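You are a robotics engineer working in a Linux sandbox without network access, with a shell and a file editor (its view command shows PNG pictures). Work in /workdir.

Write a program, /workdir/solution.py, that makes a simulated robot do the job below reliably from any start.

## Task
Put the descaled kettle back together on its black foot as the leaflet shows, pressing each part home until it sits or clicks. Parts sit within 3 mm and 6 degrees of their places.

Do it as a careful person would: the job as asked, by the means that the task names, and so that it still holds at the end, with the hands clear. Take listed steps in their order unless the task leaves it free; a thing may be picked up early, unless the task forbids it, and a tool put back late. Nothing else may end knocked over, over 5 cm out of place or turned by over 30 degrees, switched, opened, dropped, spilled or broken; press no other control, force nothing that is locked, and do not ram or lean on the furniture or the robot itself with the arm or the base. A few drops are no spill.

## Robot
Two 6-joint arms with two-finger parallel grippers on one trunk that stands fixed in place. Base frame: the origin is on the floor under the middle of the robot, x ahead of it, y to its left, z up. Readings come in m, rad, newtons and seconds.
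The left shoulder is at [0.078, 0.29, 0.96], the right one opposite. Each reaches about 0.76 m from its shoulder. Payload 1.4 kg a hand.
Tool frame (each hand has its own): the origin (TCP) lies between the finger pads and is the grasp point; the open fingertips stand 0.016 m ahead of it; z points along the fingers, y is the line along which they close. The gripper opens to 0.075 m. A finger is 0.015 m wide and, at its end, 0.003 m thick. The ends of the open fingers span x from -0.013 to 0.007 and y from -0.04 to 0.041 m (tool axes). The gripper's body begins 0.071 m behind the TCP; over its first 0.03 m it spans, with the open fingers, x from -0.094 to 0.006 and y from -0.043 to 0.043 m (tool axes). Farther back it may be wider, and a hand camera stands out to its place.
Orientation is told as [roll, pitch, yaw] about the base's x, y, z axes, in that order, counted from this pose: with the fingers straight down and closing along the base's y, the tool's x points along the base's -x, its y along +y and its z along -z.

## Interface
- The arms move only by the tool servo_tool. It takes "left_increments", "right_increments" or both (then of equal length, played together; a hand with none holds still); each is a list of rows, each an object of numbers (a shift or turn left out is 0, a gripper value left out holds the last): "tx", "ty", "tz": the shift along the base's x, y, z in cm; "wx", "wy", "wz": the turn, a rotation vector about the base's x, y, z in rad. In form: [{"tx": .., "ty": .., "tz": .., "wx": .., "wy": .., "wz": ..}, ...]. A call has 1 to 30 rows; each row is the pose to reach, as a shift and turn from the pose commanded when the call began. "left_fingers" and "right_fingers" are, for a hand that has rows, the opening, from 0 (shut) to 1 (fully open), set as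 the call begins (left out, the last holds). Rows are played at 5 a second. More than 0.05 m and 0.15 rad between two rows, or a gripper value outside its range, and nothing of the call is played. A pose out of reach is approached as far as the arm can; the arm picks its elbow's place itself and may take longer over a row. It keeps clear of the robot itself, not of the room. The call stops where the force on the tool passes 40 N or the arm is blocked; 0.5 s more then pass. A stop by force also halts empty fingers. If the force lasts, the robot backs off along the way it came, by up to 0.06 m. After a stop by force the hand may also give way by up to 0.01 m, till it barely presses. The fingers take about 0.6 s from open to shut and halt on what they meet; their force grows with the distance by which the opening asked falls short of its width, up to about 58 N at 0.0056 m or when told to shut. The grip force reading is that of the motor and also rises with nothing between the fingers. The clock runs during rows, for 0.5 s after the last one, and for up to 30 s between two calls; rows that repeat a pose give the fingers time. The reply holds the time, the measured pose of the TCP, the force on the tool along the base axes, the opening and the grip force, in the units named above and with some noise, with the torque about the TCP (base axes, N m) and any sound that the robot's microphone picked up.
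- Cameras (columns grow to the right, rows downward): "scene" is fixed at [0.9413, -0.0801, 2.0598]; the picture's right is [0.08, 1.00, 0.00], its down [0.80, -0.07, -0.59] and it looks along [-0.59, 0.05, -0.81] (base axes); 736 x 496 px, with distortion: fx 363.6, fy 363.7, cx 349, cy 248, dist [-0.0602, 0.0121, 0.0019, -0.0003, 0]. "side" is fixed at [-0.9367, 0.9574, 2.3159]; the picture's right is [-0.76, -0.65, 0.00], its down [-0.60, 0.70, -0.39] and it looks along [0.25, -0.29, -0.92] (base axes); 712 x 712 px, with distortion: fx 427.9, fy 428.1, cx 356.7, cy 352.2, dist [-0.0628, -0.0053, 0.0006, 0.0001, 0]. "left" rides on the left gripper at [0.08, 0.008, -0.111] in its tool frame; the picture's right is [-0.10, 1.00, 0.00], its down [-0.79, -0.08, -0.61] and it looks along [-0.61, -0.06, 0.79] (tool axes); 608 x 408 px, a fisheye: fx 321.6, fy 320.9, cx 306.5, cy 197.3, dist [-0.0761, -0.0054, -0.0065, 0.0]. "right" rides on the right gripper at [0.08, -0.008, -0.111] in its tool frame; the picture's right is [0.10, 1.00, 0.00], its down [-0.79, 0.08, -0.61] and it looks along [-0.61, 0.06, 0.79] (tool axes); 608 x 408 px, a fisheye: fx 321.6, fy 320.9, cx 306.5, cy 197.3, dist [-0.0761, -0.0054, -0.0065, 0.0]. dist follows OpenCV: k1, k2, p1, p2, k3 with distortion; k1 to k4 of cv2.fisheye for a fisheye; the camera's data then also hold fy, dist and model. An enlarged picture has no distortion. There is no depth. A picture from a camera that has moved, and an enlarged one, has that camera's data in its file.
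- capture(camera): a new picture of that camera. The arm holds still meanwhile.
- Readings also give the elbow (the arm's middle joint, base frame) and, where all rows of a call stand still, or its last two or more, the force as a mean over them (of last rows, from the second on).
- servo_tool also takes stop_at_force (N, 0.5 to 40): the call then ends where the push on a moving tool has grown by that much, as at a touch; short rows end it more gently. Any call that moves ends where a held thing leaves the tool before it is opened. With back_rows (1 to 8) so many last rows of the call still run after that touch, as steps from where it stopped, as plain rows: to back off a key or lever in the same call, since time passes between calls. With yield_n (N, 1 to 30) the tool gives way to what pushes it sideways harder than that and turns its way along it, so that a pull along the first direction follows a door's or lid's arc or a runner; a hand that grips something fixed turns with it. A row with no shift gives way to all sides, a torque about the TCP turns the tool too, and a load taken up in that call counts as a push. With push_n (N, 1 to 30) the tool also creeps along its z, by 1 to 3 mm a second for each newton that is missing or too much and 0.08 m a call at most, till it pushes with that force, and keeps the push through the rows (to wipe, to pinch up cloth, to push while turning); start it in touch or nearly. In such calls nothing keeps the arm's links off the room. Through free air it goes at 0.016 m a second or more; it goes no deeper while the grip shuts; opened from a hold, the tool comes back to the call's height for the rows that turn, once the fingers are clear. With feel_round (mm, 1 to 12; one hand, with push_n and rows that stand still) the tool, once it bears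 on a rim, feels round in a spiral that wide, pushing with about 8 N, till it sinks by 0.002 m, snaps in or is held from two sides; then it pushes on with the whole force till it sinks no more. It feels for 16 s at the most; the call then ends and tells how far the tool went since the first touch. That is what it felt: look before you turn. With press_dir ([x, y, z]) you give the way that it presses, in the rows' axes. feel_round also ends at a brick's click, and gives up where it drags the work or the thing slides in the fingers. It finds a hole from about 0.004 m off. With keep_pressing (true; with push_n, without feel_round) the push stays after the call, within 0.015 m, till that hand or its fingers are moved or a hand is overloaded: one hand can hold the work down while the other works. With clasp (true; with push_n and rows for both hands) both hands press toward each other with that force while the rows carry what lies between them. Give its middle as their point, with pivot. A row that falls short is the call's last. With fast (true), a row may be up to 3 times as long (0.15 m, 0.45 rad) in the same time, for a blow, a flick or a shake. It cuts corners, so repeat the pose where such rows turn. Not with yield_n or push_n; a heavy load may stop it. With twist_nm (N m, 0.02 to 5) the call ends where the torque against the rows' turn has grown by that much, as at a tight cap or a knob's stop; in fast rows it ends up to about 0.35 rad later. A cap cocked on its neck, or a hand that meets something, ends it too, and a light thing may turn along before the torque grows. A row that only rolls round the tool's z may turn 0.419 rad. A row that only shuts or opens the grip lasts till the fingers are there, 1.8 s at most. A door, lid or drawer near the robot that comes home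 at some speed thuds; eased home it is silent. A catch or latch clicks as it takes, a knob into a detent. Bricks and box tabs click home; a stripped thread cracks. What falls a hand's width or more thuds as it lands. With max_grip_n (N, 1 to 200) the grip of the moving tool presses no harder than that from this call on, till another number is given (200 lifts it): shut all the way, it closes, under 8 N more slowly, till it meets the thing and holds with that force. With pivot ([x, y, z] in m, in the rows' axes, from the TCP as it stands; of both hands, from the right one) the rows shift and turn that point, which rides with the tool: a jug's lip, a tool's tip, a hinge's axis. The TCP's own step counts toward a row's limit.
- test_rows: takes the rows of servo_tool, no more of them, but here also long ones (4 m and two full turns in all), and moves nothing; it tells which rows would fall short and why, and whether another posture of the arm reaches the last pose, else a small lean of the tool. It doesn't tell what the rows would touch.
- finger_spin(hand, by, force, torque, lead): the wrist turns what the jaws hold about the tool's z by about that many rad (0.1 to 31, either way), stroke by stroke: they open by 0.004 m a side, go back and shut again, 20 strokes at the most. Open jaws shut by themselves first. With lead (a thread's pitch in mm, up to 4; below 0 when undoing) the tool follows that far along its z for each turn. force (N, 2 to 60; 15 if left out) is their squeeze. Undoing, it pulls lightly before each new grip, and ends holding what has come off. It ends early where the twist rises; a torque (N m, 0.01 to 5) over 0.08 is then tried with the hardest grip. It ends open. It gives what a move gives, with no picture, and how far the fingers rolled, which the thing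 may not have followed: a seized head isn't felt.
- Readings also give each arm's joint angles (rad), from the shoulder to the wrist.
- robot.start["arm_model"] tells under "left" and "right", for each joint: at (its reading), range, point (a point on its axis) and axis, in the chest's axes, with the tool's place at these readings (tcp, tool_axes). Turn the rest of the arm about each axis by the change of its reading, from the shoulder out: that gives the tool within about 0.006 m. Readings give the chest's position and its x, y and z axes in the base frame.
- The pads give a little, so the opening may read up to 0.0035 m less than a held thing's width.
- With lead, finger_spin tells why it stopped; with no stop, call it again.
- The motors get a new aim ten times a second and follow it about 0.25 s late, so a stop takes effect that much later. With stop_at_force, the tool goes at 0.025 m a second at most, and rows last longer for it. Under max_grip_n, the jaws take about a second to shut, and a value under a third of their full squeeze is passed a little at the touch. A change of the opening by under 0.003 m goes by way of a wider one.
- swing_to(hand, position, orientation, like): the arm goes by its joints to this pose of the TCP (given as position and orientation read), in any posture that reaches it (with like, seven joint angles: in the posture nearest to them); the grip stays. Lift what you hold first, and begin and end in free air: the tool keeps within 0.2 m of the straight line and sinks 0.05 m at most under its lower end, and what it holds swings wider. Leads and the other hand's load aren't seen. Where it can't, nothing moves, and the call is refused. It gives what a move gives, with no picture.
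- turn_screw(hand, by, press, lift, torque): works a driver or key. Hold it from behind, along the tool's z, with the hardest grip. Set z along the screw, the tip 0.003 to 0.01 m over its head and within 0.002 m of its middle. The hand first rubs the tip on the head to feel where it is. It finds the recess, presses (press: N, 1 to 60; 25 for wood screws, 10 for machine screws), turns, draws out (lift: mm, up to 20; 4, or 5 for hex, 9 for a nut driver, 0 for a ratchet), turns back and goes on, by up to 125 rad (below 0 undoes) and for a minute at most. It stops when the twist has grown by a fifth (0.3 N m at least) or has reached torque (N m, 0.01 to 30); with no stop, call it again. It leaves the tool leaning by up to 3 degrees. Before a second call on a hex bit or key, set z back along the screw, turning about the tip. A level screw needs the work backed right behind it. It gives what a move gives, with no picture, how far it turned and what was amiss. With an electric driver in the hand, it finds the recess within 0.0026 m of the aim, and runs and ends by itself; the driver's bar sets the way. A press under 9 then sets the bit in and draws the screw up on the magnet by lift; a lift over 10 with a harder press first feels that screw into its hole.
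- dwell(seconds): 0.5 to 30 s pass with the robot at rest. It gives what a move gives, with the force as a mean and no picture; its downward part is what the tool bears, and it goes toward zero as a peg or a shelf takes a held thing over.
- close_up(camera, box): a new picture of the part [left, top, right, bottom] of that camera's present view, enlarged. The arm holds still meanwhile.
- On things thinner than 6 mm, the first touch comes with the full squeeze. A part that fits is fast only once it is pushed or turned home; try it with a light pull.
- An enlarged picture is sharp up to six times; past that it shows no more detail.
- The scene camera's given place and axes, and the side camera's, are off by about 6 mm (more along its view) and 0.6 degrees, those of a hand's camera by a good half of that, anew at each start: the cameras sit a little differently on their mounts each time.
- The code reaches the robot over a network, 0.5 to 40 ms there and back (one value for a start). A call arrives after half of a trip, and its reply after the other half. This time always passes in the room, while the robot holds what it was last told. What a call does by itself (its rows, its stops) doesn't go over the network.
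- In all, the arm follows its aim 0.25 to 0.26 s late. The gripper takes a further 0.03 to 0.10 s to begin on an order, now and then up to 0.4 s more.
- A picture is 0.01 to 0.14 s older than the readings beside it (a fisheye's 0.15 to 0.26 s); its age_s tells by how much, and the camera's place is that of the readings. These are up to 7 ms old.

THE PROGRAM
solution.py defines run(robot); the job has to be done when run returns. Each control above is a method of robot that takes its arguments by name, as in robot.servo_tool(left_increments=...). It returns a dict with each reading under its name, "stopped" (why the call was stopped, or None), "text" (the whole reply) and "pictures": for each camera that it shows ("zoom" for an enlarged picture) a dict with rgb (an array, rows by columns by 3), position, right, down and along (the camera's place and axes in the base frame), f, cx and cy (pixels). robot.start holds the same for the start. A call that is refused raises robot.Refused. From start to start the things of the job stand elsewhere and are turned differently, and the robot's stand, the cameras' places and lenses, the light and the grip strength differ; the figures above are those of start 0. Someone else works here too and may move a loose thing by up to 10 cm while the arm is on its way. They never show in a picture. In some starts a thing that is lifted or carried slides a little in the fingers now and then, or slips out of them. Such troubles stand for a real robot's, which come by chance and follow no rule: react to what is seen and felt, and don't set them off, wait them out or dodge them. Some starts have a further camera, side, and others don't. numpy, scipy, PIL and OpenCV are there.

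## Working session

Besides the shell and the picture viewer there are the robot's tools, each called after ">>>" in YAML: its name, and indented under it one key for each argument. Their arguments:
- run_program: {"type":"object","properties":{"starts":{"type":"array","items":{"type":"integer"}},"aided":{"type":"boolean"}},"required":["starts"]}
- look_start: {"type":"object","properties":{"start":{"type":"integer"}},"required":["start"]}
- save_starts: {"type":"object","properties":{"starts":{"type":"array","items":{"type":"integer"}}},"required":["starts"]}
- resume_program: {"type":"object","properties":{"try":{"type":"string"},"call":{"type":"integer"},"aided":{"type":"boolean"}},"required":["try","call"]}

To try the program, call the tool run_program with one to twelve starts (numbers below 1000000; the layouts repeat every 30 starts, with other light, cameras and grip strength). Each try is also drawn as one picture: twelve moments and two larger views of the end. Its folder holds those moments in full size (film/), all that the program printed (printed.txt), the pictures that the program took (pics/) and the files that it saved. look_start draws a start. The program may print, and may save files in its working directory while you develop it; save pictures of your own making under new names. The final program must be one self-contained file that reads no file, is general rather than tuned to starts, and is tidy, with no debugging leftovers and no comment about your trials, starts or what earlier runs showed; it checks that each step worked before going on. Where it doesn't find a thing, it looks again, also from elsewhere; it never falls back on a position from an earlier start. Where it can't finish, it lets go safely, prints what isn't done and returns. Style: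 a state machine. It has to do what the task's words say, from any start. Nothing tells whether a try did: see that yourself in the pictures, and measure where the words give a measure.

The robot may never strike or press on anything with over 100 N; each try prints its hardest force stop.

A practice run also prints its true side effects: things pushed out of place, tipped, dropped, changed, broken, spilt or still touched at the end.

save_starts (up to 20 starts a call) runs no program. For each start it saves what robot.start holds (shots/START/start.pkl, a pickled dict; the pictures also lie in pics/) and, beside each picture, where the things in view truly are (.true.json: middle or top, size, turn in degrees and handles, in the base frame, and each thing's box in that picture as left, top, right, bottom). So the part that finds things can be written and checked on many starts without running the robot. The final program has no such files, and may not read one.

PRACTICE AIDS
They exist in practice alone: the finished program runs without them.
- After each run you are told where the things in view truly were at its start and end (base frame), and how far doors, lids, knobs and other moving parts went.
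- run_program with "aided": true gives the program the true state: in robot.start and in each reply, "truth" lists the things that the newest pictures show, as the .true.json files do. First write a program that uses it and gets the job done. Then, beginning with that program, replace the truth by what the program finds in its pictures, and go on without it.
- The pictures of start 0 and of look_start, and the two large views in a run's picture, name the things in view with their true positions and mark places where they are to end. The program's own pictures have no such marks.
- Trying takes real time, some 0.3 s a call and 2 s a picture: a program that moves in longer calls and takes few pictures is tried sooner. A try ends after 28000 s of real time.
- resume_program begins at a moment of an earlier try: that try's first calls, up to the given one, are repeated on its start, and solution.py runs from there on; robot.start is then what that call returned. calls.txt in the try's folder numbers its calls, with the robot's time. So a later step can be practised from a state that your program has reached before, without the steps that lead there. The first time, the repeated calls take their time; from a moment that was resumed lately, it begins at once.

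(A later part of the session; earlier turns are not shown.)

```bash
cd /workdir && cat exp1.py && cat mk.sh && wc -l src/*.py solution.py
```

```text
def run(robot):
    pickle.dump(robot.start, open('start.pkl', 'wb')); LIMIT[0] = 900
    quiet(lambda: experiment(robot))
PLANS = {0: ('foot jug handle', 'push'), 9: ('foot jug handle', 'pull twist'), 6: ('foot jug handle switch', 'pull'), 2: ('foot jug handle switch', 'gentle push pull'),
         3: ('foot jug handle', 'gentle twist push'), 1: ('foot jug lid', 'push'), 4: ('foot jug lid', 'pull twist'), 5: ('foot jug lid knob', 'gentle push pull'), 7: ('foot jug lid knob', 'pull'), 8: ('foot jug', 'push pull twist')}
def experiment(robot):
    names, tests = PLANS[start_number(robot)]; job = Job(Spy(robot)); only(job, names); bench = job.bench
    _put = Handling.put_in
    def put_in(h):
        arm, part = h.arm, h.part
        if part.kind.name != names.split()[-1]: return _put(h)
        h._enter(0.0); hosts = part.host.line(); foot = bench.foot; F0 = foot.T; local = part.local
        def bal(): return bench.heard('snap') - bench.heard('pop')
        def do(force, up=0, yaw=0):
            T = turned(shifted(T0, EZ * up * MM), EZ * yaw * DEG, (T0 @ local)[:3, 3])
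            _bear(arm, T, push_at(bench, part.goal[:3, 3], force), part.local[:3, 3]); F = arm.force
            look = Look(bench, h.watch.arms, np.vstack([around(part, 0.012), around(foot, 0.01)]))
            for x in hosts: x.covariance = doubt(1, 1)
            foot.covariance = doubt(2, 2); part.covariance = slide_doubt(part, .5, 1)
            out = sys.stdout; sys.stdout = open(os.devnull, 'w'); look.fit([part] + hosts, [part] + hosts); sys.stdout = out
            print('X %d f%.1f up%.1f yaw%d F%s tool%s %.1f|' % (bench.robot.n, force, up, yaw, f1(F), f1(gap(T0, arm.tool.T)[0] / MM), gap(T0, arm.tool.T)[1][2] / DEG),
                  ' '.join('%s z%.1f%s' % (x.kind.name[:3], x.miss()[0][2] / MM, f1(x.miss()[1] / DEG)) for x in [part] + hosts[:-1]), 'foot z%.1f%s' % (gap(F0, foot.T)[0][2] / MM, f1(gap(F0, foot.T)[1] / DEG)),
                  '| ' + ' '.join('%s %d/%d/%d' % (k.split()[-1][:3], t['centre'][2] * 1000 + .5, t['yaw'], t['tilt']) for k, t in sorted(bench.robot.truth.items()) if any(w in k for w in names.split())), flush=True)
        def resnap(n):
            for up in (0, 1, 2, 4, 7):
                if bal() >= n: return
                do(0, up); do(3)
                if bal() < n: do(6)
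        T0 = h._over_seat(0); n = bal() + 1; s0 = bench.heard('snap')
        for f in (0, .7, 1.4, 2, 3, 4, 5, 6, 8, 10) if 'gentle' in tests else (3, 6, 9):
            do(f)
            if bench.heard('snap') > s0: break
        for test in tests.split():
            p0 = bench.heard('pop')
            if test == 'push':
                for f in (3, 5, 7, 9, 12, 16) + (22, 30) * (part.kind.name in ('lid', 'knob')):
                    do(f)
                    if bench.heard('pop') > p0 or norm(gap(F0, foot.T)[1][:2]) > 2 * DEG: break
                do(1); resnap(n)
            if test == 'pull':
                for up in (0, 1, 2, 4, 6, 9, 12, 16):
                    do(0, up)
                    if bench.heard('pop') > p0 or part.miss()[0][2] > 4 * MM: break
                do(0); do(3); resnap(n)
            if test == 'twist':
                for yaw in (2, 5, 9, -5):
                    do(1, 0, yaw)
                    if bench.heard('pop') > p0: break
                do(1); resnap(n)
        raise TimeoutError
    Handling.put_in = put_in
    job.run()
cd /workdir; cat src/[a-w]_*.py src/y_dev.py ${1:-/tmp/e.py} > solution.py; python3 -m py_compile solution.py
   202 src/a_base.py
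    54 src/b_camera.py
   225 src/c_shape.py
    51 src/d_paint.py
   299 src/e_fit.py
   305 src/f_parts.py
   296 src/g_arm.py
   301 src/h_bench.py
   226 src/i_survey.py
   118 src/j_room.py
   264 src/k_plan.py
   172 src/l_eyes.py
   416 src/m_skills.py
   136 src/n_seek.py
   164 src/o_job.py
   140 src/y_dev.py
  3421 solution.py
  6790 total
```

```bash
cd /workdir && cp -r src bak/src_0357 && cat src/m_skills.py
```

```text
# ------------------------------------------------------------------ skills

def route_to(bench, arm, q, width=None):
    riders = [hand_balls(arm.width if width is None else width)]
    riders += [load_balls(body.shape, inv(arm.tool.T) @ body.T) for body in bench.known if arm.tool in body.line()]
    return Room(bench, arm).route(q, np.vstack(riders))


def travel(bench, arm, q, width=None):
    """Take an arm, with what it holds, to a posture by a free way."""
    corners = route_to(bench, arm, q, width)
    if corners is None:
        raise Setback(f"there is no free way for the {arm.name} arm")
    arm.sweep(corners, width)


def reach(bench, arm, T, width=None):
    travel(bench, arm, arm.within_limits(arm.solve(T)[0]), width)


def park(bench, arm):
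    if norm(arm.q - arm.parked) > 0.15:
        travel(bench, arm, arm.parked)


def take_vantage(bench, worker, tools, part, T):
    """Bring the other hand to where it sees a part well; tells whether it got there."""
    helper = bench.other(worker)
    for q in itertools.islice(vantages(bench, worker, tools, part, T), 4):
        corners = route_to(bench, helper, q, WIDEST)
        if corners:
            helper.sweep(corners, WIDEST)
            return True
    return False


def check_grip(arm):
    if arm.held and arm.width < EMPTY:
        raise Lost(arm.held)


def has_clicked(bench, part):
    """Whether a part has no catch, or as many have been heard to take, and not to give way, as there are with its own."""
    catches = sum(each.kind.name in CLICKING for each in bench.parts if each.seated or each is part)
    return part.kind.name not in CLICKING or bench.heard("snap") - bench.heard("pop") >= catches


def push_at(bench, point, force):
    """A push down on a point of the kettle; beyond the foot's edge it leans inward, so as not to tip the kettle."""
    out = (point - bench.foot.T[:3, 3]) * (1, 1, 0)
    return -force * (EZ + unit(out) * np.interp(norm(out), (0.057, 0.085), (0, 0.2)))


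class Watch:
    """Both hands' view of a part and of the kettle while the part is put in."""

    def __init__(self, bench, arm, part):
        self.bench, self.arm, self.part = bench, arm, part
        self.arms, self.support = [arm], np.full(2, 0.8)

    def call_helper(self, tools, T):
        if take_vantage(self.bench, self.arm, tools, self.part, T):
            self.arms = [self.arm, self.bench.other(self.arm)]

    def _jolted(self, mm):
        return {self.bench.foot: (self.bench.foot.local, doubt((mm, mm, 0.3), (0.1, 0.1, mm)))}

    def _long_shots(self, look, loosened):
        for guess in look.realignments(self.part.host.line(), [self.part] * bool(self.arm.held) + self.arm.fingers):
            yield self._jolted(8) | loosened | guess
        for slip in look.slips(self.part) if self.arm.held else ():
            yield self._jolted(3) | slip

    def see(self, unrest):
        """Measure the part against its seat; the unrest is how far (mm) things may well have moved since last seen."""
        bench, part, foot, hosts = self.bench, self.part, self.bench.foot, self.part.host.line()
        check_grip(self.arm)
        seat = Frame(part.goal, shape=part.shape)
        look = Look(bench, self.arms, np.vstack([around(part, 0.012), around(seat, 0.012), around(part.host, 0.01)]))
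        foot.covariance = foot.covariance + doubt((unrest, unrest, 0.02), (0.01, 0.01, unrest))
        for host in hosts[:-1]:
            host.local, host.covariance = blend(host.seat_near(), host.local, 0.6), doubt(0.35, (0.3, 0.3, 1))
        if self.arm.held:
            part.covariance = part.covariance + slide_doubt(part, 0.3, 0.6)
            guesses = [{part: (part.local, slide_doubt(part, 4, 8))}]
        else:
            part.covariance = part.covariance + doubt(unrest, unrest)
            guesses = [{part: (part.local, doubt(5, 8))}, {part: (part.seat_near(), doubt((0.5, 0.5, 1), 1.5))}]
        look.fit([part] + hosts, [part] + hosts, [self._jolted(3) | guess for guess in guesses])
        support = np.array([look.least_verdict([part]), look.least_verdict(hosts)])
        if (support < 0.8 * self.support).any():
            look.consider(self._long_shots(look, guesses[-1]))
            support = np.array([look.least_verdict([part]), look.least_verdict(hosts)])
        self.support = support
        if support[1] < 0.85 * Look.SEEN:
            raise Lost(foot)
        if look.verdict(part) < Look.SEEN:
            raise Lost(part)


class Handling:
    """One part's move by one arm: take it up, then set it down or fit it."""

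    GRIP = 35
    PUSHES = (3, 6)

    def __init__(self, bench, part, move):
        self.bench, self.part, self.move, self.arm = bench, part, move, move.arm
        self.hold, self.watch, self.verdict = move.grasp.tool, Watch(bench, move.arm, part), 1.0

    def _tool_for(self, T, height=0.0):
        return shifted(T @ inv(self.part.local), EZ * height)

    def _see_around(self):
        """A wide look, which places the hand among the boards and the other parts."""
        bench, part = self.bench, self.part
        look = Look(bench, [self.arm])
        others = [body for body in bench.lying if body is not part and norm(body.middle - part.middle) < 0.2]
        part.covariance = into(part.T, doubt((2, 2, 0.7), (2, 2, 3)))
        before = part.T
        look.fit([part] + others + bench.boards, [part], [{part: (before, into(before, doubt((8, 8, 1), (3, 3, 15))))}])
        if look.verdict(part) < Survey.SURE:
            look.consider(look.shoves(part, [part], 0.1))
        if look.verdict(part) < np.interp(norm(gap(before, part.T)[0]), (0.008, 0.02), (Look.SEEN, 0.45)):
            part.local = before
            raise Lost(part)

    def _see_lying(self):
        part = self.part
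        look = Look(self.bench, [self.arm], around(part, 0.012))
        part.covariance = part.covariance + into(part.T, doubt((0.7, 0.7, 0.1), 1.5))
        look.fit([part], [part])
        self.verdict = look.verdict(part)
        if self.verdict < Look.SEEN:
            raise Lost(part)
        return look

    def _see_held(self):
        part = self.part
        check_grip(self.arm)
        look = Look(self.bench, [self.arm], around(part, 0.014))
        look.fit([part], [part], [{part: (part.local, slide_doubt(part, 4, 8))}])
        if look.verdict(part) < max(0.9 * self.verdict, 0.45):
            look.consider(look.slips(part))
        self.verdict = look.verdict(part)
        if self.verdict < Look.SEEN:
            raise Lost(part)
        self._check_hold()

    def take(self):
        arm, part, stop = self.arm, self.part, self.move.source
        part.hang(None, stop.part)
        part.pushed = False
        park(self.bench, self.bench.other(arm))
        reach(self.bench, arm, shifted(stop.tool, stop.way_off), stop.opening)
        self._see_around()
        if part.kind.twins:
            settle_twins(self._see_lying().pictures, part, self.bench.screens)
        shift, turn = gap(stop.tool, part.T @ self.hold)
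        if norm(shift) > 7 * MM or norm(turn) > 12 * DEG:
            raise Setback(f"the {part.name} lies otherwise than was thought")
        arm.settle(shifted(part.T @ self.hold, 0.7 * stop.way_off), (1.2, 3, 1.5, 1.5))
        arm.glide(part.T @ self.hold, 6 * MM)
        self._see_lying()
        arm.settle(part.T @ self.hold, (0.9, 0.9, 1.5, 1.5))
        arm.set_fingers(0.0, max_grip_n=self.GRIP)
        arm.set_fingers(None)
        if abs(arm.width + MM - self.move.grasp.width) > 3 * MM:
            part.spurned.append(self.hold)
            self._let_go(stop)
            self._see_around()
            raise Setback(f"the fingers missed the {part.name}")
        part.local = nudged(np.eye(4), offset(arm.tool.T, part.T @ self.hold) * (1, 0, 1, 0, 1, 0)) @ inv(self.hold)
        part.parent, part.covariance, arm.held = arm.tool, slide_doubt(part, 1, 2.5), part
        arm.lag.forget(1)
        arm.glide(shifted(arm.tool.T, EZ * stop.rise), 8 * MM)
        self._see_held()

    def _check_hold(self):
        """Make sure that the part is still held much as the move was planned."""
        shift, turn = gap(self.hold, inv(self.part.local))
        if norm(shift) > 4 * MM or norm(turn) > 9 * DEG:
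            raise Setback(f"the {self.part.name} has slid in the fingers")

    def _let_go(self, stop):
        self.arm.held = None
        self.arm.set_fingers(stop.opening)
        self.arm.glide(shifted(self.arm.tool.T, stop.way_off), 8 * MM)

    def set_down(self):
        arm, part, stop = self.arm, self.part, self.move.target
        reach(self.bench, arm, self._tool_for(stop.part, stop.rise))
        self._see_held()
        arm.settle(self._tool_for(stop.part, 6 * MM), (2, 2, 1, 3))
        arm.bear(self._tool_for(stop.part, -MM), -EZ, carry(part.local, part.kind.centre))
        part.hang(None, self.bench.rest_of(part.kind, part.T, 42))
        self._let_go(stop)
        self._see_around()

    def _over_seat(self, height):
        return self._tool_for(self.part.goal_near(self.move.target.tool @ self.part.local), height)

    def _see(self, unrest):
        self.watch.see(unrest)
        self._check_hold()

    def bring(self):
        arm, part, stop, kind = self.arm, self.part, self.move.target, self.part.kind
        reach(self.bench, arm, self._over_seat(kind.approach))
        tools = [self._over_seat(kind.approach - 0.01), arm.tool.T, stop.tool, shifted(stop.tool, stop.way_off)]
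        self.watch.call_helper(tools, tools[0] @ part.local)
        self._see(1.5)

    def _line_up(self, aside):
        arm, part, kind = self.arm, self.part, self.part.kind
        for _ in range(4):
            arm.settle(shifted(self._over_seat(kind.entry + 3.5 * MM), aside), (0.4, 1.3, kind.askew / 2, 0.4), part.local[:3, 3])
            self._see(0.3)
            shift, turn = part.miss()
            if norm((shift - aside)[:2]) < 0.6 * MM and norm(turn / (kind.askew, kind.askew, 1.2)) < DEG:
                break

    def _enter(self, lowest):
        """Lower the part gently into the mouth of its seat.

        Where it lands on the rim, try again, allowing for how it drifted, and in the end a little to each side.
        """
        arm, part, drift = self.arm, self.part, np.zeros(3)
        for aside in np.vstack([np.zeros((3, 3)), spokes(np.arange(5) * 0.8 * math.pi) * 0.9 * MM]):
            self._line_up(aside - drift)
            arm.bear(shifted(self._over_seat(max(part.kind.entry - 7.5 * MM, lowest)), aside - drift), np.zeros(3), part.local[:3, 3])
            self.watch.see(0.6)
            shift = part.miss()[0]
            if part.entered:
                return
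            drift = np.clip(drift + 0.6 * (shift - aside) * (1, 1, 0), -MM, MM)
            arm.withdraw(EZ * (part.kind.entry + 4 * MM - shift[2]))
            self._see(1)
        part.spurned.append(self.hold)
        raise Setback(f"the {part.name} does not go in")

    def put_in(self):
        """Bring the part into its seat, push it lightly if the hand can follow it that far, and let go."""
        bench, arm, part, stop = self.bench, self.arm, self.part, self.move.target
        drop = part.kind.approach - stop.rise
        lowest = drop if drop > 5 * MM else 0.0
        self._enter(lowest)
        for force in () if lowest else self.PUSHES:
            arm.bear(self._over_seat(0), push_at(bench, part.goal[:3, 3], force), part.local[:3, 3])
            part.pushed = True
            if part.kind.name in CLICKING and has_clicked(bench, part):
                break
        arm.bear(self._over_seat(lowest), np.zeros(3), part.local[:3, 3])
        shift = part.miss()[0]
        part.hang(part.host, shifted(part.goal_near(part.T), EZ * max(shift[2], 0)))
        self._let_go(stop)


FINGERTIP = np.array([0, 0, 16.5]) * MM
HOVER = 0.022


def fingertip_poses(spot, leans):
    """Tool poses, upright or at some leans (degrees), that put the shut fingertips on a spot."""
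    tilts = [np.zeros(3)] + [way * lean * DEG for lean in leans for way in spokes(np.arange(8) * math.pi / 4)]
    turns = [rot(tilt) @ rot(EZ * yaw) @ FINGERS_DOWN for tilt in tilts for yaw in np.arange(0, 360, 15) * DEG]
    return np.array([pose(R, spot - R @ FINGERTIP) for R in turns])


def pokes(bench, arm, spot, partner, shunned=np.zeros(3)):
    """Tool poses and postures in which an arm can press on a spot, best first; the hand keeps back from one side."""
    tools = fingertip_poses(spot, (12, 25))
    joints, margins = arm.solve(shifted(tools, EZ * 6 * MM))
    room = Room(bench, arm, partner=[partner])
    costs = 0.4 * np.linalg.norm(joints - arm.q, axis=1) + 12 * (1 + tools[:, 2, 2]) + 2 * np.exp(-margins / 0.15)
    for i in np.argsort(costs + 40 * (carry_each(tools, ROUGH_HAND[:, :3]) @ shunned).max(1)):
        if margins[i] > 0.07 and room.clearance(joints[i], hand_balls(0.0)) > 3 * MM:
            yield tools[i], joints[i]


def hover(bench, arm, T):
    """Bring the shut fingers over a place where they are to press."""
    above = shifted(T, EZ * HOVER)
    for _ in range(4):
        if Room(bench, arm).clearance(arm.q, hand_balls(0.0)) < 2 * MM:
            arm.withdraw(EZ * 0.012)
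    if route_to(bench, arm, arm.solve(above)[0], 0.0) is None:
        park(bench, bench.other(arm))
    reach(bench, arm, above, 0.0)


def push_down(bench, arm, T, depth, force):
    arm.settle(shifted(T, EZ * 5 * MM), (1, 2, 3, 3), FINGERTIP)
    arm.bear(shifted(T, -EZ * depth), push_at(bench, carry(T, FINGERTIP), force), FINGERTIP)


@contextmanager
def steadied(bench, spot):
    """Hold the kettle's other side down, if a push on a spot would tip it; gives the arms that are free to push."""
    out = (spot - bench.foot.T[:3, 3]) * (1, 1, 0)
    worker, helper = sorted(bench.arms, key=lambda arm: -arm.side * out[1])
    if norm(out) > 0.06:
        top = [part for part in bench.parts if part.seated and part.kind.name in ("jug", "lid", "knob")][-1]
        rest = min(carry(top.T, top.kind.spots), key=lambda rest: rest @ (unit(out) - 0.2 * helper.side * EY))
        for T, q in itertools.islice(pokes(bench, helper, rest, worker.parked, unit(out)), 6):
            if any(pokes(bench, worker, spot, q)):
                relative = inv(top.T) @ T
                hover(bench, helper, T)
                Look(bench, [helper], around(top, 0.012)).fit(top.line(), [bench.foot])
                try:
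                    push_down(bench, helper, top.T @ relative, 0.0, 7)
                    yield [worker]
                finally:
                    helper.withdraw(EZ * HOVER)
                return
    yield bench.arms


class Pressing:
    """Presses a part that stands in its seat home with the shut fingertips."""

    FORCES = (8, 12, 17)

    def __init__(self, bench, part, watch):
        self.bench, self.part, self.watch = bench, part, watch

    def _see(self):
        self.watch.see(1.5)
        if not self.part.entered:
            raise Setback(f"the {self.part.name} is not in its seat")

    @property
    def sits(self):
        part = self.part
        return part.pushed and has_clicked(self.bench, part) and part.within(1.0 * MM + MM * (part.kind.name in CLICKING), 2 * MM, 3.5)

    def _press(self, arms, spot, force):
        bench, part = self.bench, self.part
        point = carry(part.T, spot)
        for arm in sorted(arms, key=lambda arm: norm(arm.tool.T[:3, 3] - point)):
            other = bench.other(arm)
            for T, _ in pokes(bench, arm, point, other.parked if other in arms else other.q):
                if not self.watch or arm.width > EMPTY or arm.distance(arm.q, arm.solve(shifted(T, EZ * HOVER))[0]) > 8 * MM:
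                    hover(bench, arm, T)
                    self.watch = Watch(bench, arm, part)
                    self._see()
                T = shifted(T, carry(part.T, spot) - point)
                push_down(bench, arm, T, np.clip(part.miss()[0][2], 0, 0.02), force)
                arm.withdraw(EZ * (T[2, 3] + HOVER - arm.tool.T[2, 3]))
                return
        raise Setback("no fingertip can reach the place to press")

    def run(self):
        part = self.part
        if self.watch:
            self._see()
            if self.sits:
                return
        with steadied(self.bench, carry(part.T, part.kind.spots[0])) as arms:
            for force in self.FORCES:
                spots = sorted(part.kind.spots, key=lambda spot: -carry(part.T, spot)[2])
                for spot in spots[::max(len(spots) - 1, 1)]:
                    self._press(arms, spot, force)
                part.pushed = True
                self._see()
                if self.sits:
                    return


def nudge(bench, part, length=0.035):
    """Shove a part that no grasp can take toward where it lies freer and in easier reach."""
    skin, others = carry(part.T, part.shape.skin), [body for body in bench.lying if body is not part]
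    middle = np.r_[carry(part.T, part.kind.centre)[:2], bench.ground(skin).max() + 5 * MM]
    rooms, choices = {}, []
    for arm in bench.arms:
        rooms[arm] = [Room(bench, arm, bodies, [bench.other(arm).parked]) for bodies in (others + [part], others)]
        for way in spokes(np.arange(12) * math.pi / 6):
            moved = skin[::4] + way * length
            if bench.in_zone(moved, 0.01).all() and bench.ground(moved).max() < middle[2]:
                cost = abs(norm((moved.mean(0) - arm.chain.points[0])[:2]) - 0.38) - min(rooms[arm][1].coarse.query(moved)[0].min(), 0.03)
                tools = fingertip_poses(middle + way * (((skin - middle) @ way).min() - 0.01), (20, 35, 50))
                joints, margins = arm.solve(np.array([shifted(tools, way * step) for step in np.linspace(0, length + 0.01, 4)]))
                choices += [(cost + 0.03 * tools[i, 2, 2], arm, joints[:, i]) for i in np.flatnonzero(margins.min(0) > 0.07)]
    for _, arm, path in sorted(choices, key=lambda choice: choice[0]):
        if all(room.clearance(q, hand_balls(0.0)).min() > 2 * MM for room, q in zip(rooms[arm], (path[:1], path))):
            park(bench, bench.other(arm))
            travel(bench, arm, arm.displaced(path[0], EZ * HOVER), 0.0)
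            Look(bench, [arm]).fit(bench.fixtures, [])
            arm.settle(arm.pose_at(path[0]), (2, 1, 3, 3), FINGERTIP)
            arm.bear(arm.pose_at(path[-1]), np.zeros(3), FINGERTIP, 6 * MM)
            arm.sweep([path[-2], arm.displaced(path[-2], EZ * 0.04)])
            return
    raise Setback(f"the {part.name} can be neither taken nor shoved")


def unload(bench, arm):
    """Put down, by feel, a part that may hang anyhow in the fingers."""
    part, move = arm.held, Planner(bench, arm.held).aside().move
    if move:
        T = move.target.tool
    else:
        spots = np.array(list(itertools.product(np.arange(0.3, 0.5, 0.02), arm.side * np.arange(0.1, 0.5, 0.02), [0.0])))
        spots = spots[bench.in_zone(spots, part.shape.radius + 0.02)]
        spot = spots[cKDTree(Room(bench, arm).coarse.data[:, :2]).query(spots[:, :2])[0].argmax()]
        T = pose(FINGERS_DOWN, spot + EZ * (bench.ground(spot) + FINGERTIP[2] + 3 * MM))
    hang = np.linalg.norm(carry(part.local, part.shape.skin), axis=1).max()
    lowest, highest = TABLE_TOP + hang + 0.02, TABLE_TOP + hang + 0.19
    for q, height in ((arm.q, highest), (arm.solve(T)[0], highest), (arm.solve(T)[0], lowest)):
        travel(bench, arm, arm.displaced(q, EZ * max(height - arm.pose_at(q)[2, 3], 0.01)))
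    arm.touch_down(T)
    part.hang(None)
    arm.held = None
    arm.set_fingers(arm.width + 0.012)
    arm.withdraw(-0.04 * arm.tool.T[:3, 2])
```

```bash
cd /workdir && cat src/y_dev.py src/o_job.py
```

```text
# ---- dev only
import pickle, os, sys, time, glob, traceback
np.set_printoptions(precision=2, suppress=True, linewidth=200)
class Spy:
    def __init__(s, r, n=0): s.r = r; s.n = n; s.start = r.start; s.Refused = r.Refused; s.t = 0; s.truth = {}
    def __getattr__(s, k):
        def f(**kw):
            s.n += 1
            o = getattr(s.r, k)(**kw)
            s.t = o.get('time_s', s.t)
            if s.t > LIMIT[0]: raise TimeoutError
            for t in o.get('truth') or []: s.truth[t['name']] = t
            if k == 'servo_tool':
                extra = [l for l in o['text'].split('\n') if not l.startswith(('left_', 'right_', 'time_s', 'chest', 'truth')) and 'allow a turn' not in l]
                extra = ' | '.join(extra)
                if extra not in SEEN or o['stopped'] or 'heard' in extra or 'reach' in extra: print('   [%d] %s' % (s.n, extra[:300]))
                SEEN.add(extra)
            return o
        return f
SEEN = set(); LIMIT = [1e9]
def frames_of(b):
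    F = {'rack': b.boards[0], 'board': b.boards[1]}
    F.update({p.name: p for p in b.parts})
    for a in b.arms: F.update({a.name + k: f for k, f in dict(flange=a.flange, tool=a.tool, camera=a.camera, f0=a.fingers[0], f1=a.fingers[1]).items()})
    return F
PLAIN = (int, float, bool, str, np.ndarray, np.floating, np.bool_, type(None), Counter)
def state_of(b):
    F = frames_of(b); N = {id(f): k for k, f in F.items()}
    S = {k: ({x: v for x, v in vars(f).items() if isinstance(v, PLAIN) and x not in ('seat', 'parent', 'shape', 'host')}, N.get(id(f.parent))) for k, f in F.items()}
    A = [({x: v for x, v in vars(a).items() if isinstance(v, PLAIN) and x != 'held'}, {k: v for k, v in a.reply.items() if k != 'pictures'}, a.held and a.held.name) for a in b.arms]
    for x, a in zip(A, b.arms): x[0]['_lag'] = vars(a.lag)
    return pickle.loads(pickle.dumps((S, A, dict(site=b.site, spurned={p.name: p.spurned for p in b.parts}))))
def restore(b, st):
    F = frames_of(b)
    for k, (v, par) in st[0].items(): vars(F[k]).update(v); F[k].parent = F.get(par)
    if len(st) > 2:
        b.site = st[2]['site']
        for p in b.parts: p.spurned = st[2]['spurned'][p.name]
    for a, (v, r, h) in zip(b.arms, st[1]): vars(a).update(v); a.reply = r; a.held = F.get(h); vars(a.lag).update(v.get('_lag', {}))
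def save(b, tag, **more):
    print('== %s  call %d  t %.0f cpu %.0f' % (tag, b.robot.n, b.robot.t, time.process_time()), flush=True)
    pickle.dump((state_of(b), more), open('state_%d.pkl' % b.robot.n, 'wb'))
def resume(robot, run, call):
    spy = Spy(robot, call); spy.start = pickle.load(open('/workdir/runs/%s/start.pkl' % run, 'rb'))
    pickle.dump(spy.start, open('start.pkl', 'wb'))
    b = Bench(spy); st, more = pickle.load(open('/workdir/runs/%s/state_%d.pkl' % (run, call), 'rb')); restore(b, st)
    return b, more
def fresh(robot):
    pickle.dump(robot.start, open('start.pkl', 'wb'))
    return Bench(Spy(robot))
_look = Look.__init__; _fit = Look.consider
def look_init(s, bench, arms, *a, **k):
    _look(s, bench, arms, *a, **k); s.n = bench.robot.n; s.names = [x.name for x in arms]; s.state0 = state_of(bench); dump(s, [])
def dump(s, bodies):
    pics = [(n, cv2.imencode('.jpg', p.levels[0], [1, 95, cv2.IMWRITE_JPEG_SAMPLING_FACTOR, cv2.IMWRITE_JPEG_SAMPLING_FACTOR_444])[1], vars(p.lens)) for n, p in zip(s.names, s.pictures)]
    pickle.dump(dict(pics=pics, before=s.state0, after=state_of(s.bench), bodies=[getattr(b, 'name', 'rack') for b in bodies], truth=s.bench.robot.truth), open('look_%04d.pkl' % s.n, 'wb'))
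def look_fit(s, *a, **k):
    bodies = s.bodies; p = bodies[0]; T0 = s.before.get(p, [p.local])[0]
    r = _fit(s, *a, **k); dump(s, bodies); sh, tu = gap(T0, p.local)
    text = '  look %d g%d/%d %s %s' % (s.n, np.argmax([x[0] for x in s.results]), len(s.results), ' '.join('%.2f' % s.verdict(b) for b in bodies[:4]), 'held' if p.parent is not None and p.parent.shape is None else 'free')
    text += ' d %s %s' % (f1(sh / MM), f1(tu / DEG))
    if len(bodies) > 1 and getattr(p, 'host', None) is bodies[1] and s.bench.rack not in bodies: text += ' MISS %s %s' % (f1(p.miss()[0] / MM), f1(p.miss()[1] / DEG))
    print(text, 'slop', ' '.join(f1(t.local[:3, 3] / MM) for t in s.tools), 'F', [x for x in s.bench.arms if x.name == s.names[0]][0].force[2], flush=True)
    return r
def f1(v): return '[' + ' '.join('%.1f' % x for x in v) + ']'
Look.__init__ = look_init; Look.consider = look_fit

def mv(m):
    if not m: return 'NONE'
    t=lambda s:s and '%.0f/%.0f'%(math.acos(np.clip(-s.tool[2,2],-1,1))/DEG,(s.opening-m.grasp.width)*500)
    return '%s%.1f[%s %s] pinch %s pad %s'%(m.arm.name[0],m.cost,t(m.source),t(m.target),m.grasp.point/MM,carry(inv(m.grasp.tool),m.grasp.point)/MM)
_hinit = Handling.__init__
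def hinit(h, b, p, m):
    print(p.name, mv(m), 'from', p.T[:3, 3], 'to', m.target.part[:3, 3], 'rise %.0f' % (m.target.rise / MM), 'call', b.robot.n, flush=True); _hinit(h, b, p, m)
Handling.__init__ = hinit
VERBOSE = [0]
_follow = Arm.follow
def follow(a, path, *x, **k):
    q0 = a.q; _follow(a, path, *x, **k); T = a.pose_at(path[-1])
    if VERBOSE[0]: print('    move', a.name[0], ''.join(str(j + 1) for j in range(6) if abs(path[-1][j] - q0[j]) > 1e-5).ljust(6), f1(gap(T, a.flange.T)[0] / MM), '%.1f' % (norm(gap(T, a.flange.T)[1]) / DEG), 'Fz', a.force[2], *(a.lag.values.T * 1e3).round(0).astype(int))
Arm.follow = follow
_sf = Arm.set_fingers
def sf(a, w, **k):
    _sf(a, w, **k)
    if w is None: print('  grip %.1f force %.0f' % (a.width / MM, a.reply[a.name + '_grasp_force']))
Arm.set_fingers = sf

_bear = Arm.bear
def bear(a, T, f, *x, **k):
    _bear(a, T, f, *x, **k); print('  bear %.0f: Fz %.1f short %s' % (abs(f[2]), a.force[2], f1(gap(T, a.tool.T)[0] / MM)))
Arm.bear = bear

def _wrap_state(name):
    f = getattr(Job, name)
    def g(j):
        if name in ('choose', 'put_in', 'press', 'recover', 'inspect'): save(j.bench, name.upper() + ' ' + (j.bench.due.name if j.bench.due else ''), scene=j.surveyor.scene.local)
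        try: return f(j)
        except Setback as e:
            print('!!', j.bench.robot.n, e, '<', ' '.join(x.name for x in traceback.extract_tb(e.__traceback__)[1:]), flush=True); raise
    setattr(Job, name, g)
for _s in State:
    if _s is not State.END: _wrap_state(_s.name.lower())
_search = Survey.search
def search(sv, part, scans, *a):
    r = _search(sv, part, scans, *a)
    if sv.bench.site is not None or r[0] < .52: print('  search', part.name, len(scans), '%.2f' % r[0], r[1] is not None and (r[1][:3, 3], r[1][2, :3]), 'call', sv.bench.robot.n)
    return r
Survey.search = search
def job_from(robot, run, call):
    b, more = resume(robot, run, call); j = Job.__new__(Job); B = Bench.__new__; Bench_ = globals()['Bench']
    globals()['Bench'] = lambda r: b; j.__init__(b.robot); globals()['Bench'] = Bench_
    j.surveyor.scene.local = more['scene']; j.surveyed = True
    return j
def quiet(f):
    out = sys.stdout; sys.stdout = open('log.txt', 'w', buffering=1)
    try: f()
    except TimeoutError: print('TIME')
    except Exception: print('!! CRASH', traceback.format_exc()[-700:])
    finally:
        sys.stdout = out; L = open('log.txt').read().split('\n')
        print('\n'.join([l[:150] for l in L if l.startswith('!!')][:14] + L[-2:]))

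_verdict = verdict
def check_table(s, _f=Search.check_table):
    o = []
    def v(pics, p, sc): x = _verdict(pics, p, sc); o.append('%s %.0f/%.0f' % (p.kind.name[:4], 100 * x, 100 * p.last_sight[1])); return x
    globals()['verdict'] = v
    try: _f(s)
    finally: globals()['verdict'] = _verdict; print('  table', ' '.join(o))
Search.check_table = check_table
def start_number(robot):
    for f in glob.glob('/workdir/shots/*/start.pkl'):
        if np.allclose(pickle.load(open(f, 'rb'))['pictures']['scene']['position'], robot.start['pictures']['scene']['position'], atol=1e-3): return int(f.split('/')[-2])
def only(job, names):
    b = job.bench; keep = [p for p in b.parts if p.kind.name in names.split()]
    b.parts = keep + [p for p in b.parts if p not in keep]
    Bench.due = property(lambda s: next((p for p in keep if not p.seated), None))
    job.inspected = True


# --------------------------------------------------------------------- job

class State(Enum):
    SURVEY = auto()
    CHOOSE = auto()
    TAKE = auto()
    SET_DOWN = auto()
    PUT_IN = auto()
    PRESS = auto()
    NUDGE = auto()
    RECOVER = auto()
    SEEK = auto()
    INSPECT = auto()
    FINISH = auto()
    END = auto()


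class Job:
    """The state machine. Each state is the method of its name, and returns the next one."""

    # How many setbacks, and how many moves in all, one step of the leaflet may take.
    MOST_SETBACKS, MOST_MOVES = 14, 36
    # How far from its seat a part may be in height, sideways and in degrees.
    HOME = (2.5 * MM, 2.5 * MM, 5)
    OUTER = "foot jug gauge handle switch cap lens lid knob".split()

    def __init__(self, robot):
        self.robot, self.bench = robot, Bench(robot)
        self.surveyor = Survey(self.bench)
        self.setbacks, self.moves = Counter(), Counter()
        self.handling = self.watch = self.trouble = self.lost = None
        self.final = self.surveyed = self.inspected = False

    def run(self, state=State.SURVEY):
        while state is not State.END:
            try:
                state = getattr(self, state.name.lower())()
            except (Setback, self.robot.Refused) as trouble:
                print(f"Setback: {trouble}.")
                self.trouble = trouble
                self.setbacks[self.bench.due] += 5 if isinstance(trouble, Missing) else 1
                state = State.RECOVER if self.setbacks[self.bench.due] < self.MOST_SETBACKS else State.FINISH

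    def survey(self):
        self.surveyor.run()
        self.surveyed = True
        return State.CHOOSE

    def choose(self):
        bench, due = self.bench, self.bench.due
        if due is None:
            return State.FINISH if self.inspected else State.INSPECT
        self.moves[due] += 1
        if self.moves[due] > self.MOST_MOVES:
            return State.FINISH
        if not (due.known and bench.foot.known):
            return State.SEEK
        if bench.site is None:
            bench.site = choose_site(bench)
        if due.entered and not bench.holder(due):
            self.watch = None
            return State.PRESS
        if not any(arm.held for arm in bench.arms):
            Search(self.surveyor).check_table()
        part, plan = next_move(bench, due)
        if not plan.move and bench.holder(part):
            raise Lost(part)
        if not plan.move:
            return State.NUDGE
        self.handling, self.final = Handling(bench, part, plan.move), plan.final
        return State.TAKE

    def take(self):
        if not self.handling.arm.held:
            self.handling.take()
        return State.PUT_IN if self.final and self.bench.due.host else State.SET_DOWN

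    def set_down(self):
        self.handling.set_down()
        if self.final:
            Search(self.surveyor).check_heading(self.bench.foot)
            shift, turn = gap(self.bench.site, self.bench.foot.T)
            self.bench.foot.seated = norm(shift) < 7 * MM and norm(turn) < 4 * DEG
        return State.CHOOSE

    def put_in(self):
        self.handling.bring()
        self.handling.put_in()
        self.watch = self.handling.watch
        return State.PRESS

    def press(self):
        bench, part = self.bench, self.bench.due
        part.hang(part.host)
        Pressing(bench, part, self.watch).run()
        if not part.within(*self.HOME):
            raise Setback(f"the {part.name} does not go home")
        part.seated = True
        return State.CHOOSE

    def nudge(self):
        self.lost = self.bench.due
        nudge(self.bench, self.lost)
        return State.SEEK

    def recover(self):
        bench = self.bench
        if not self.surveyed:
            return State.SURVEY
        if isinstance(self.trouble, Lost):
            self.lost = self.trouble.part
        if isinstance(self.trouble, Crowded):
            bench.elbow_room += 0.012
        for arm in bench.arms:
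            if arm.held:
                arm.set_fingers(0.0)
            if arm.held and arm.width < EMPTY:
                self.lost, arm.held = arm.held, None
                self.lost.hang(None, shifted(self.lost.T, -EZ * bench.lift_of(self.lost.shape, self.lost.T)))
        for arm in bench.arms:
            if not arm.held:
                park(bench, arm)
        return State.SEEK if self.lost else State.CHOOSE

    def seek(self):
        bench = self.bench
        part, self.lost = self.lost or (bench.due if bench.foot.known else bench.foot), None
        if bench.holder(part):
            unload(bench, bench.holder(part))
        Search(self.surveyor).run(part)
        return State.CHOOSE

    def inspect(self):
        """Look at the finished kettle from two sides; what does not sit any more is due again."""
        bench = self.bench
        self.inspected = True
        outer = [part for part in bench.parts if part.kind.name in self.OUTER]
        for arm, sights in zip(bench.arms, ("switch", "gauge")):
            park(bench, bench.other(arm))
            part = next(part for part in outer if part.kind.name == sights)
            take_vantage(bench, bench.other(arm), [bench.other(arm).tool.T], part, part.T)
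            look = Look(bench, [arm], bench.kettle_at(bench.site))
            for part in outer:
                part.covariance = part.covariance + doubt(1, 1)
            look.fit(outer, outer)
            for part in outer[1:]:
                if colour_score(look.pictures[0], part, bench.screens)[1] > 0.4:
                    part.seated &= look.verdict(part) > Look.SEEN and part.within(*self.HOME)
        return State.CHOOSE

    def finish(self):
        bench = self.bench
        for arm in sorted(bench.arms * 2, key=lambda arm: bool(arm.held)):
            try:
                if arm.held:
                    unload(bench, arm)
                park(bench, arm)
            except (Setback, self.robot.Refused) as trouble:
                print(f"Setback: {trouble}.")
        left = [part.name for part in bench.parts if not part.seated]
        print(f"Not done: {', '.join(left)}." if left else "The kettle is together.")
        return State.END
```

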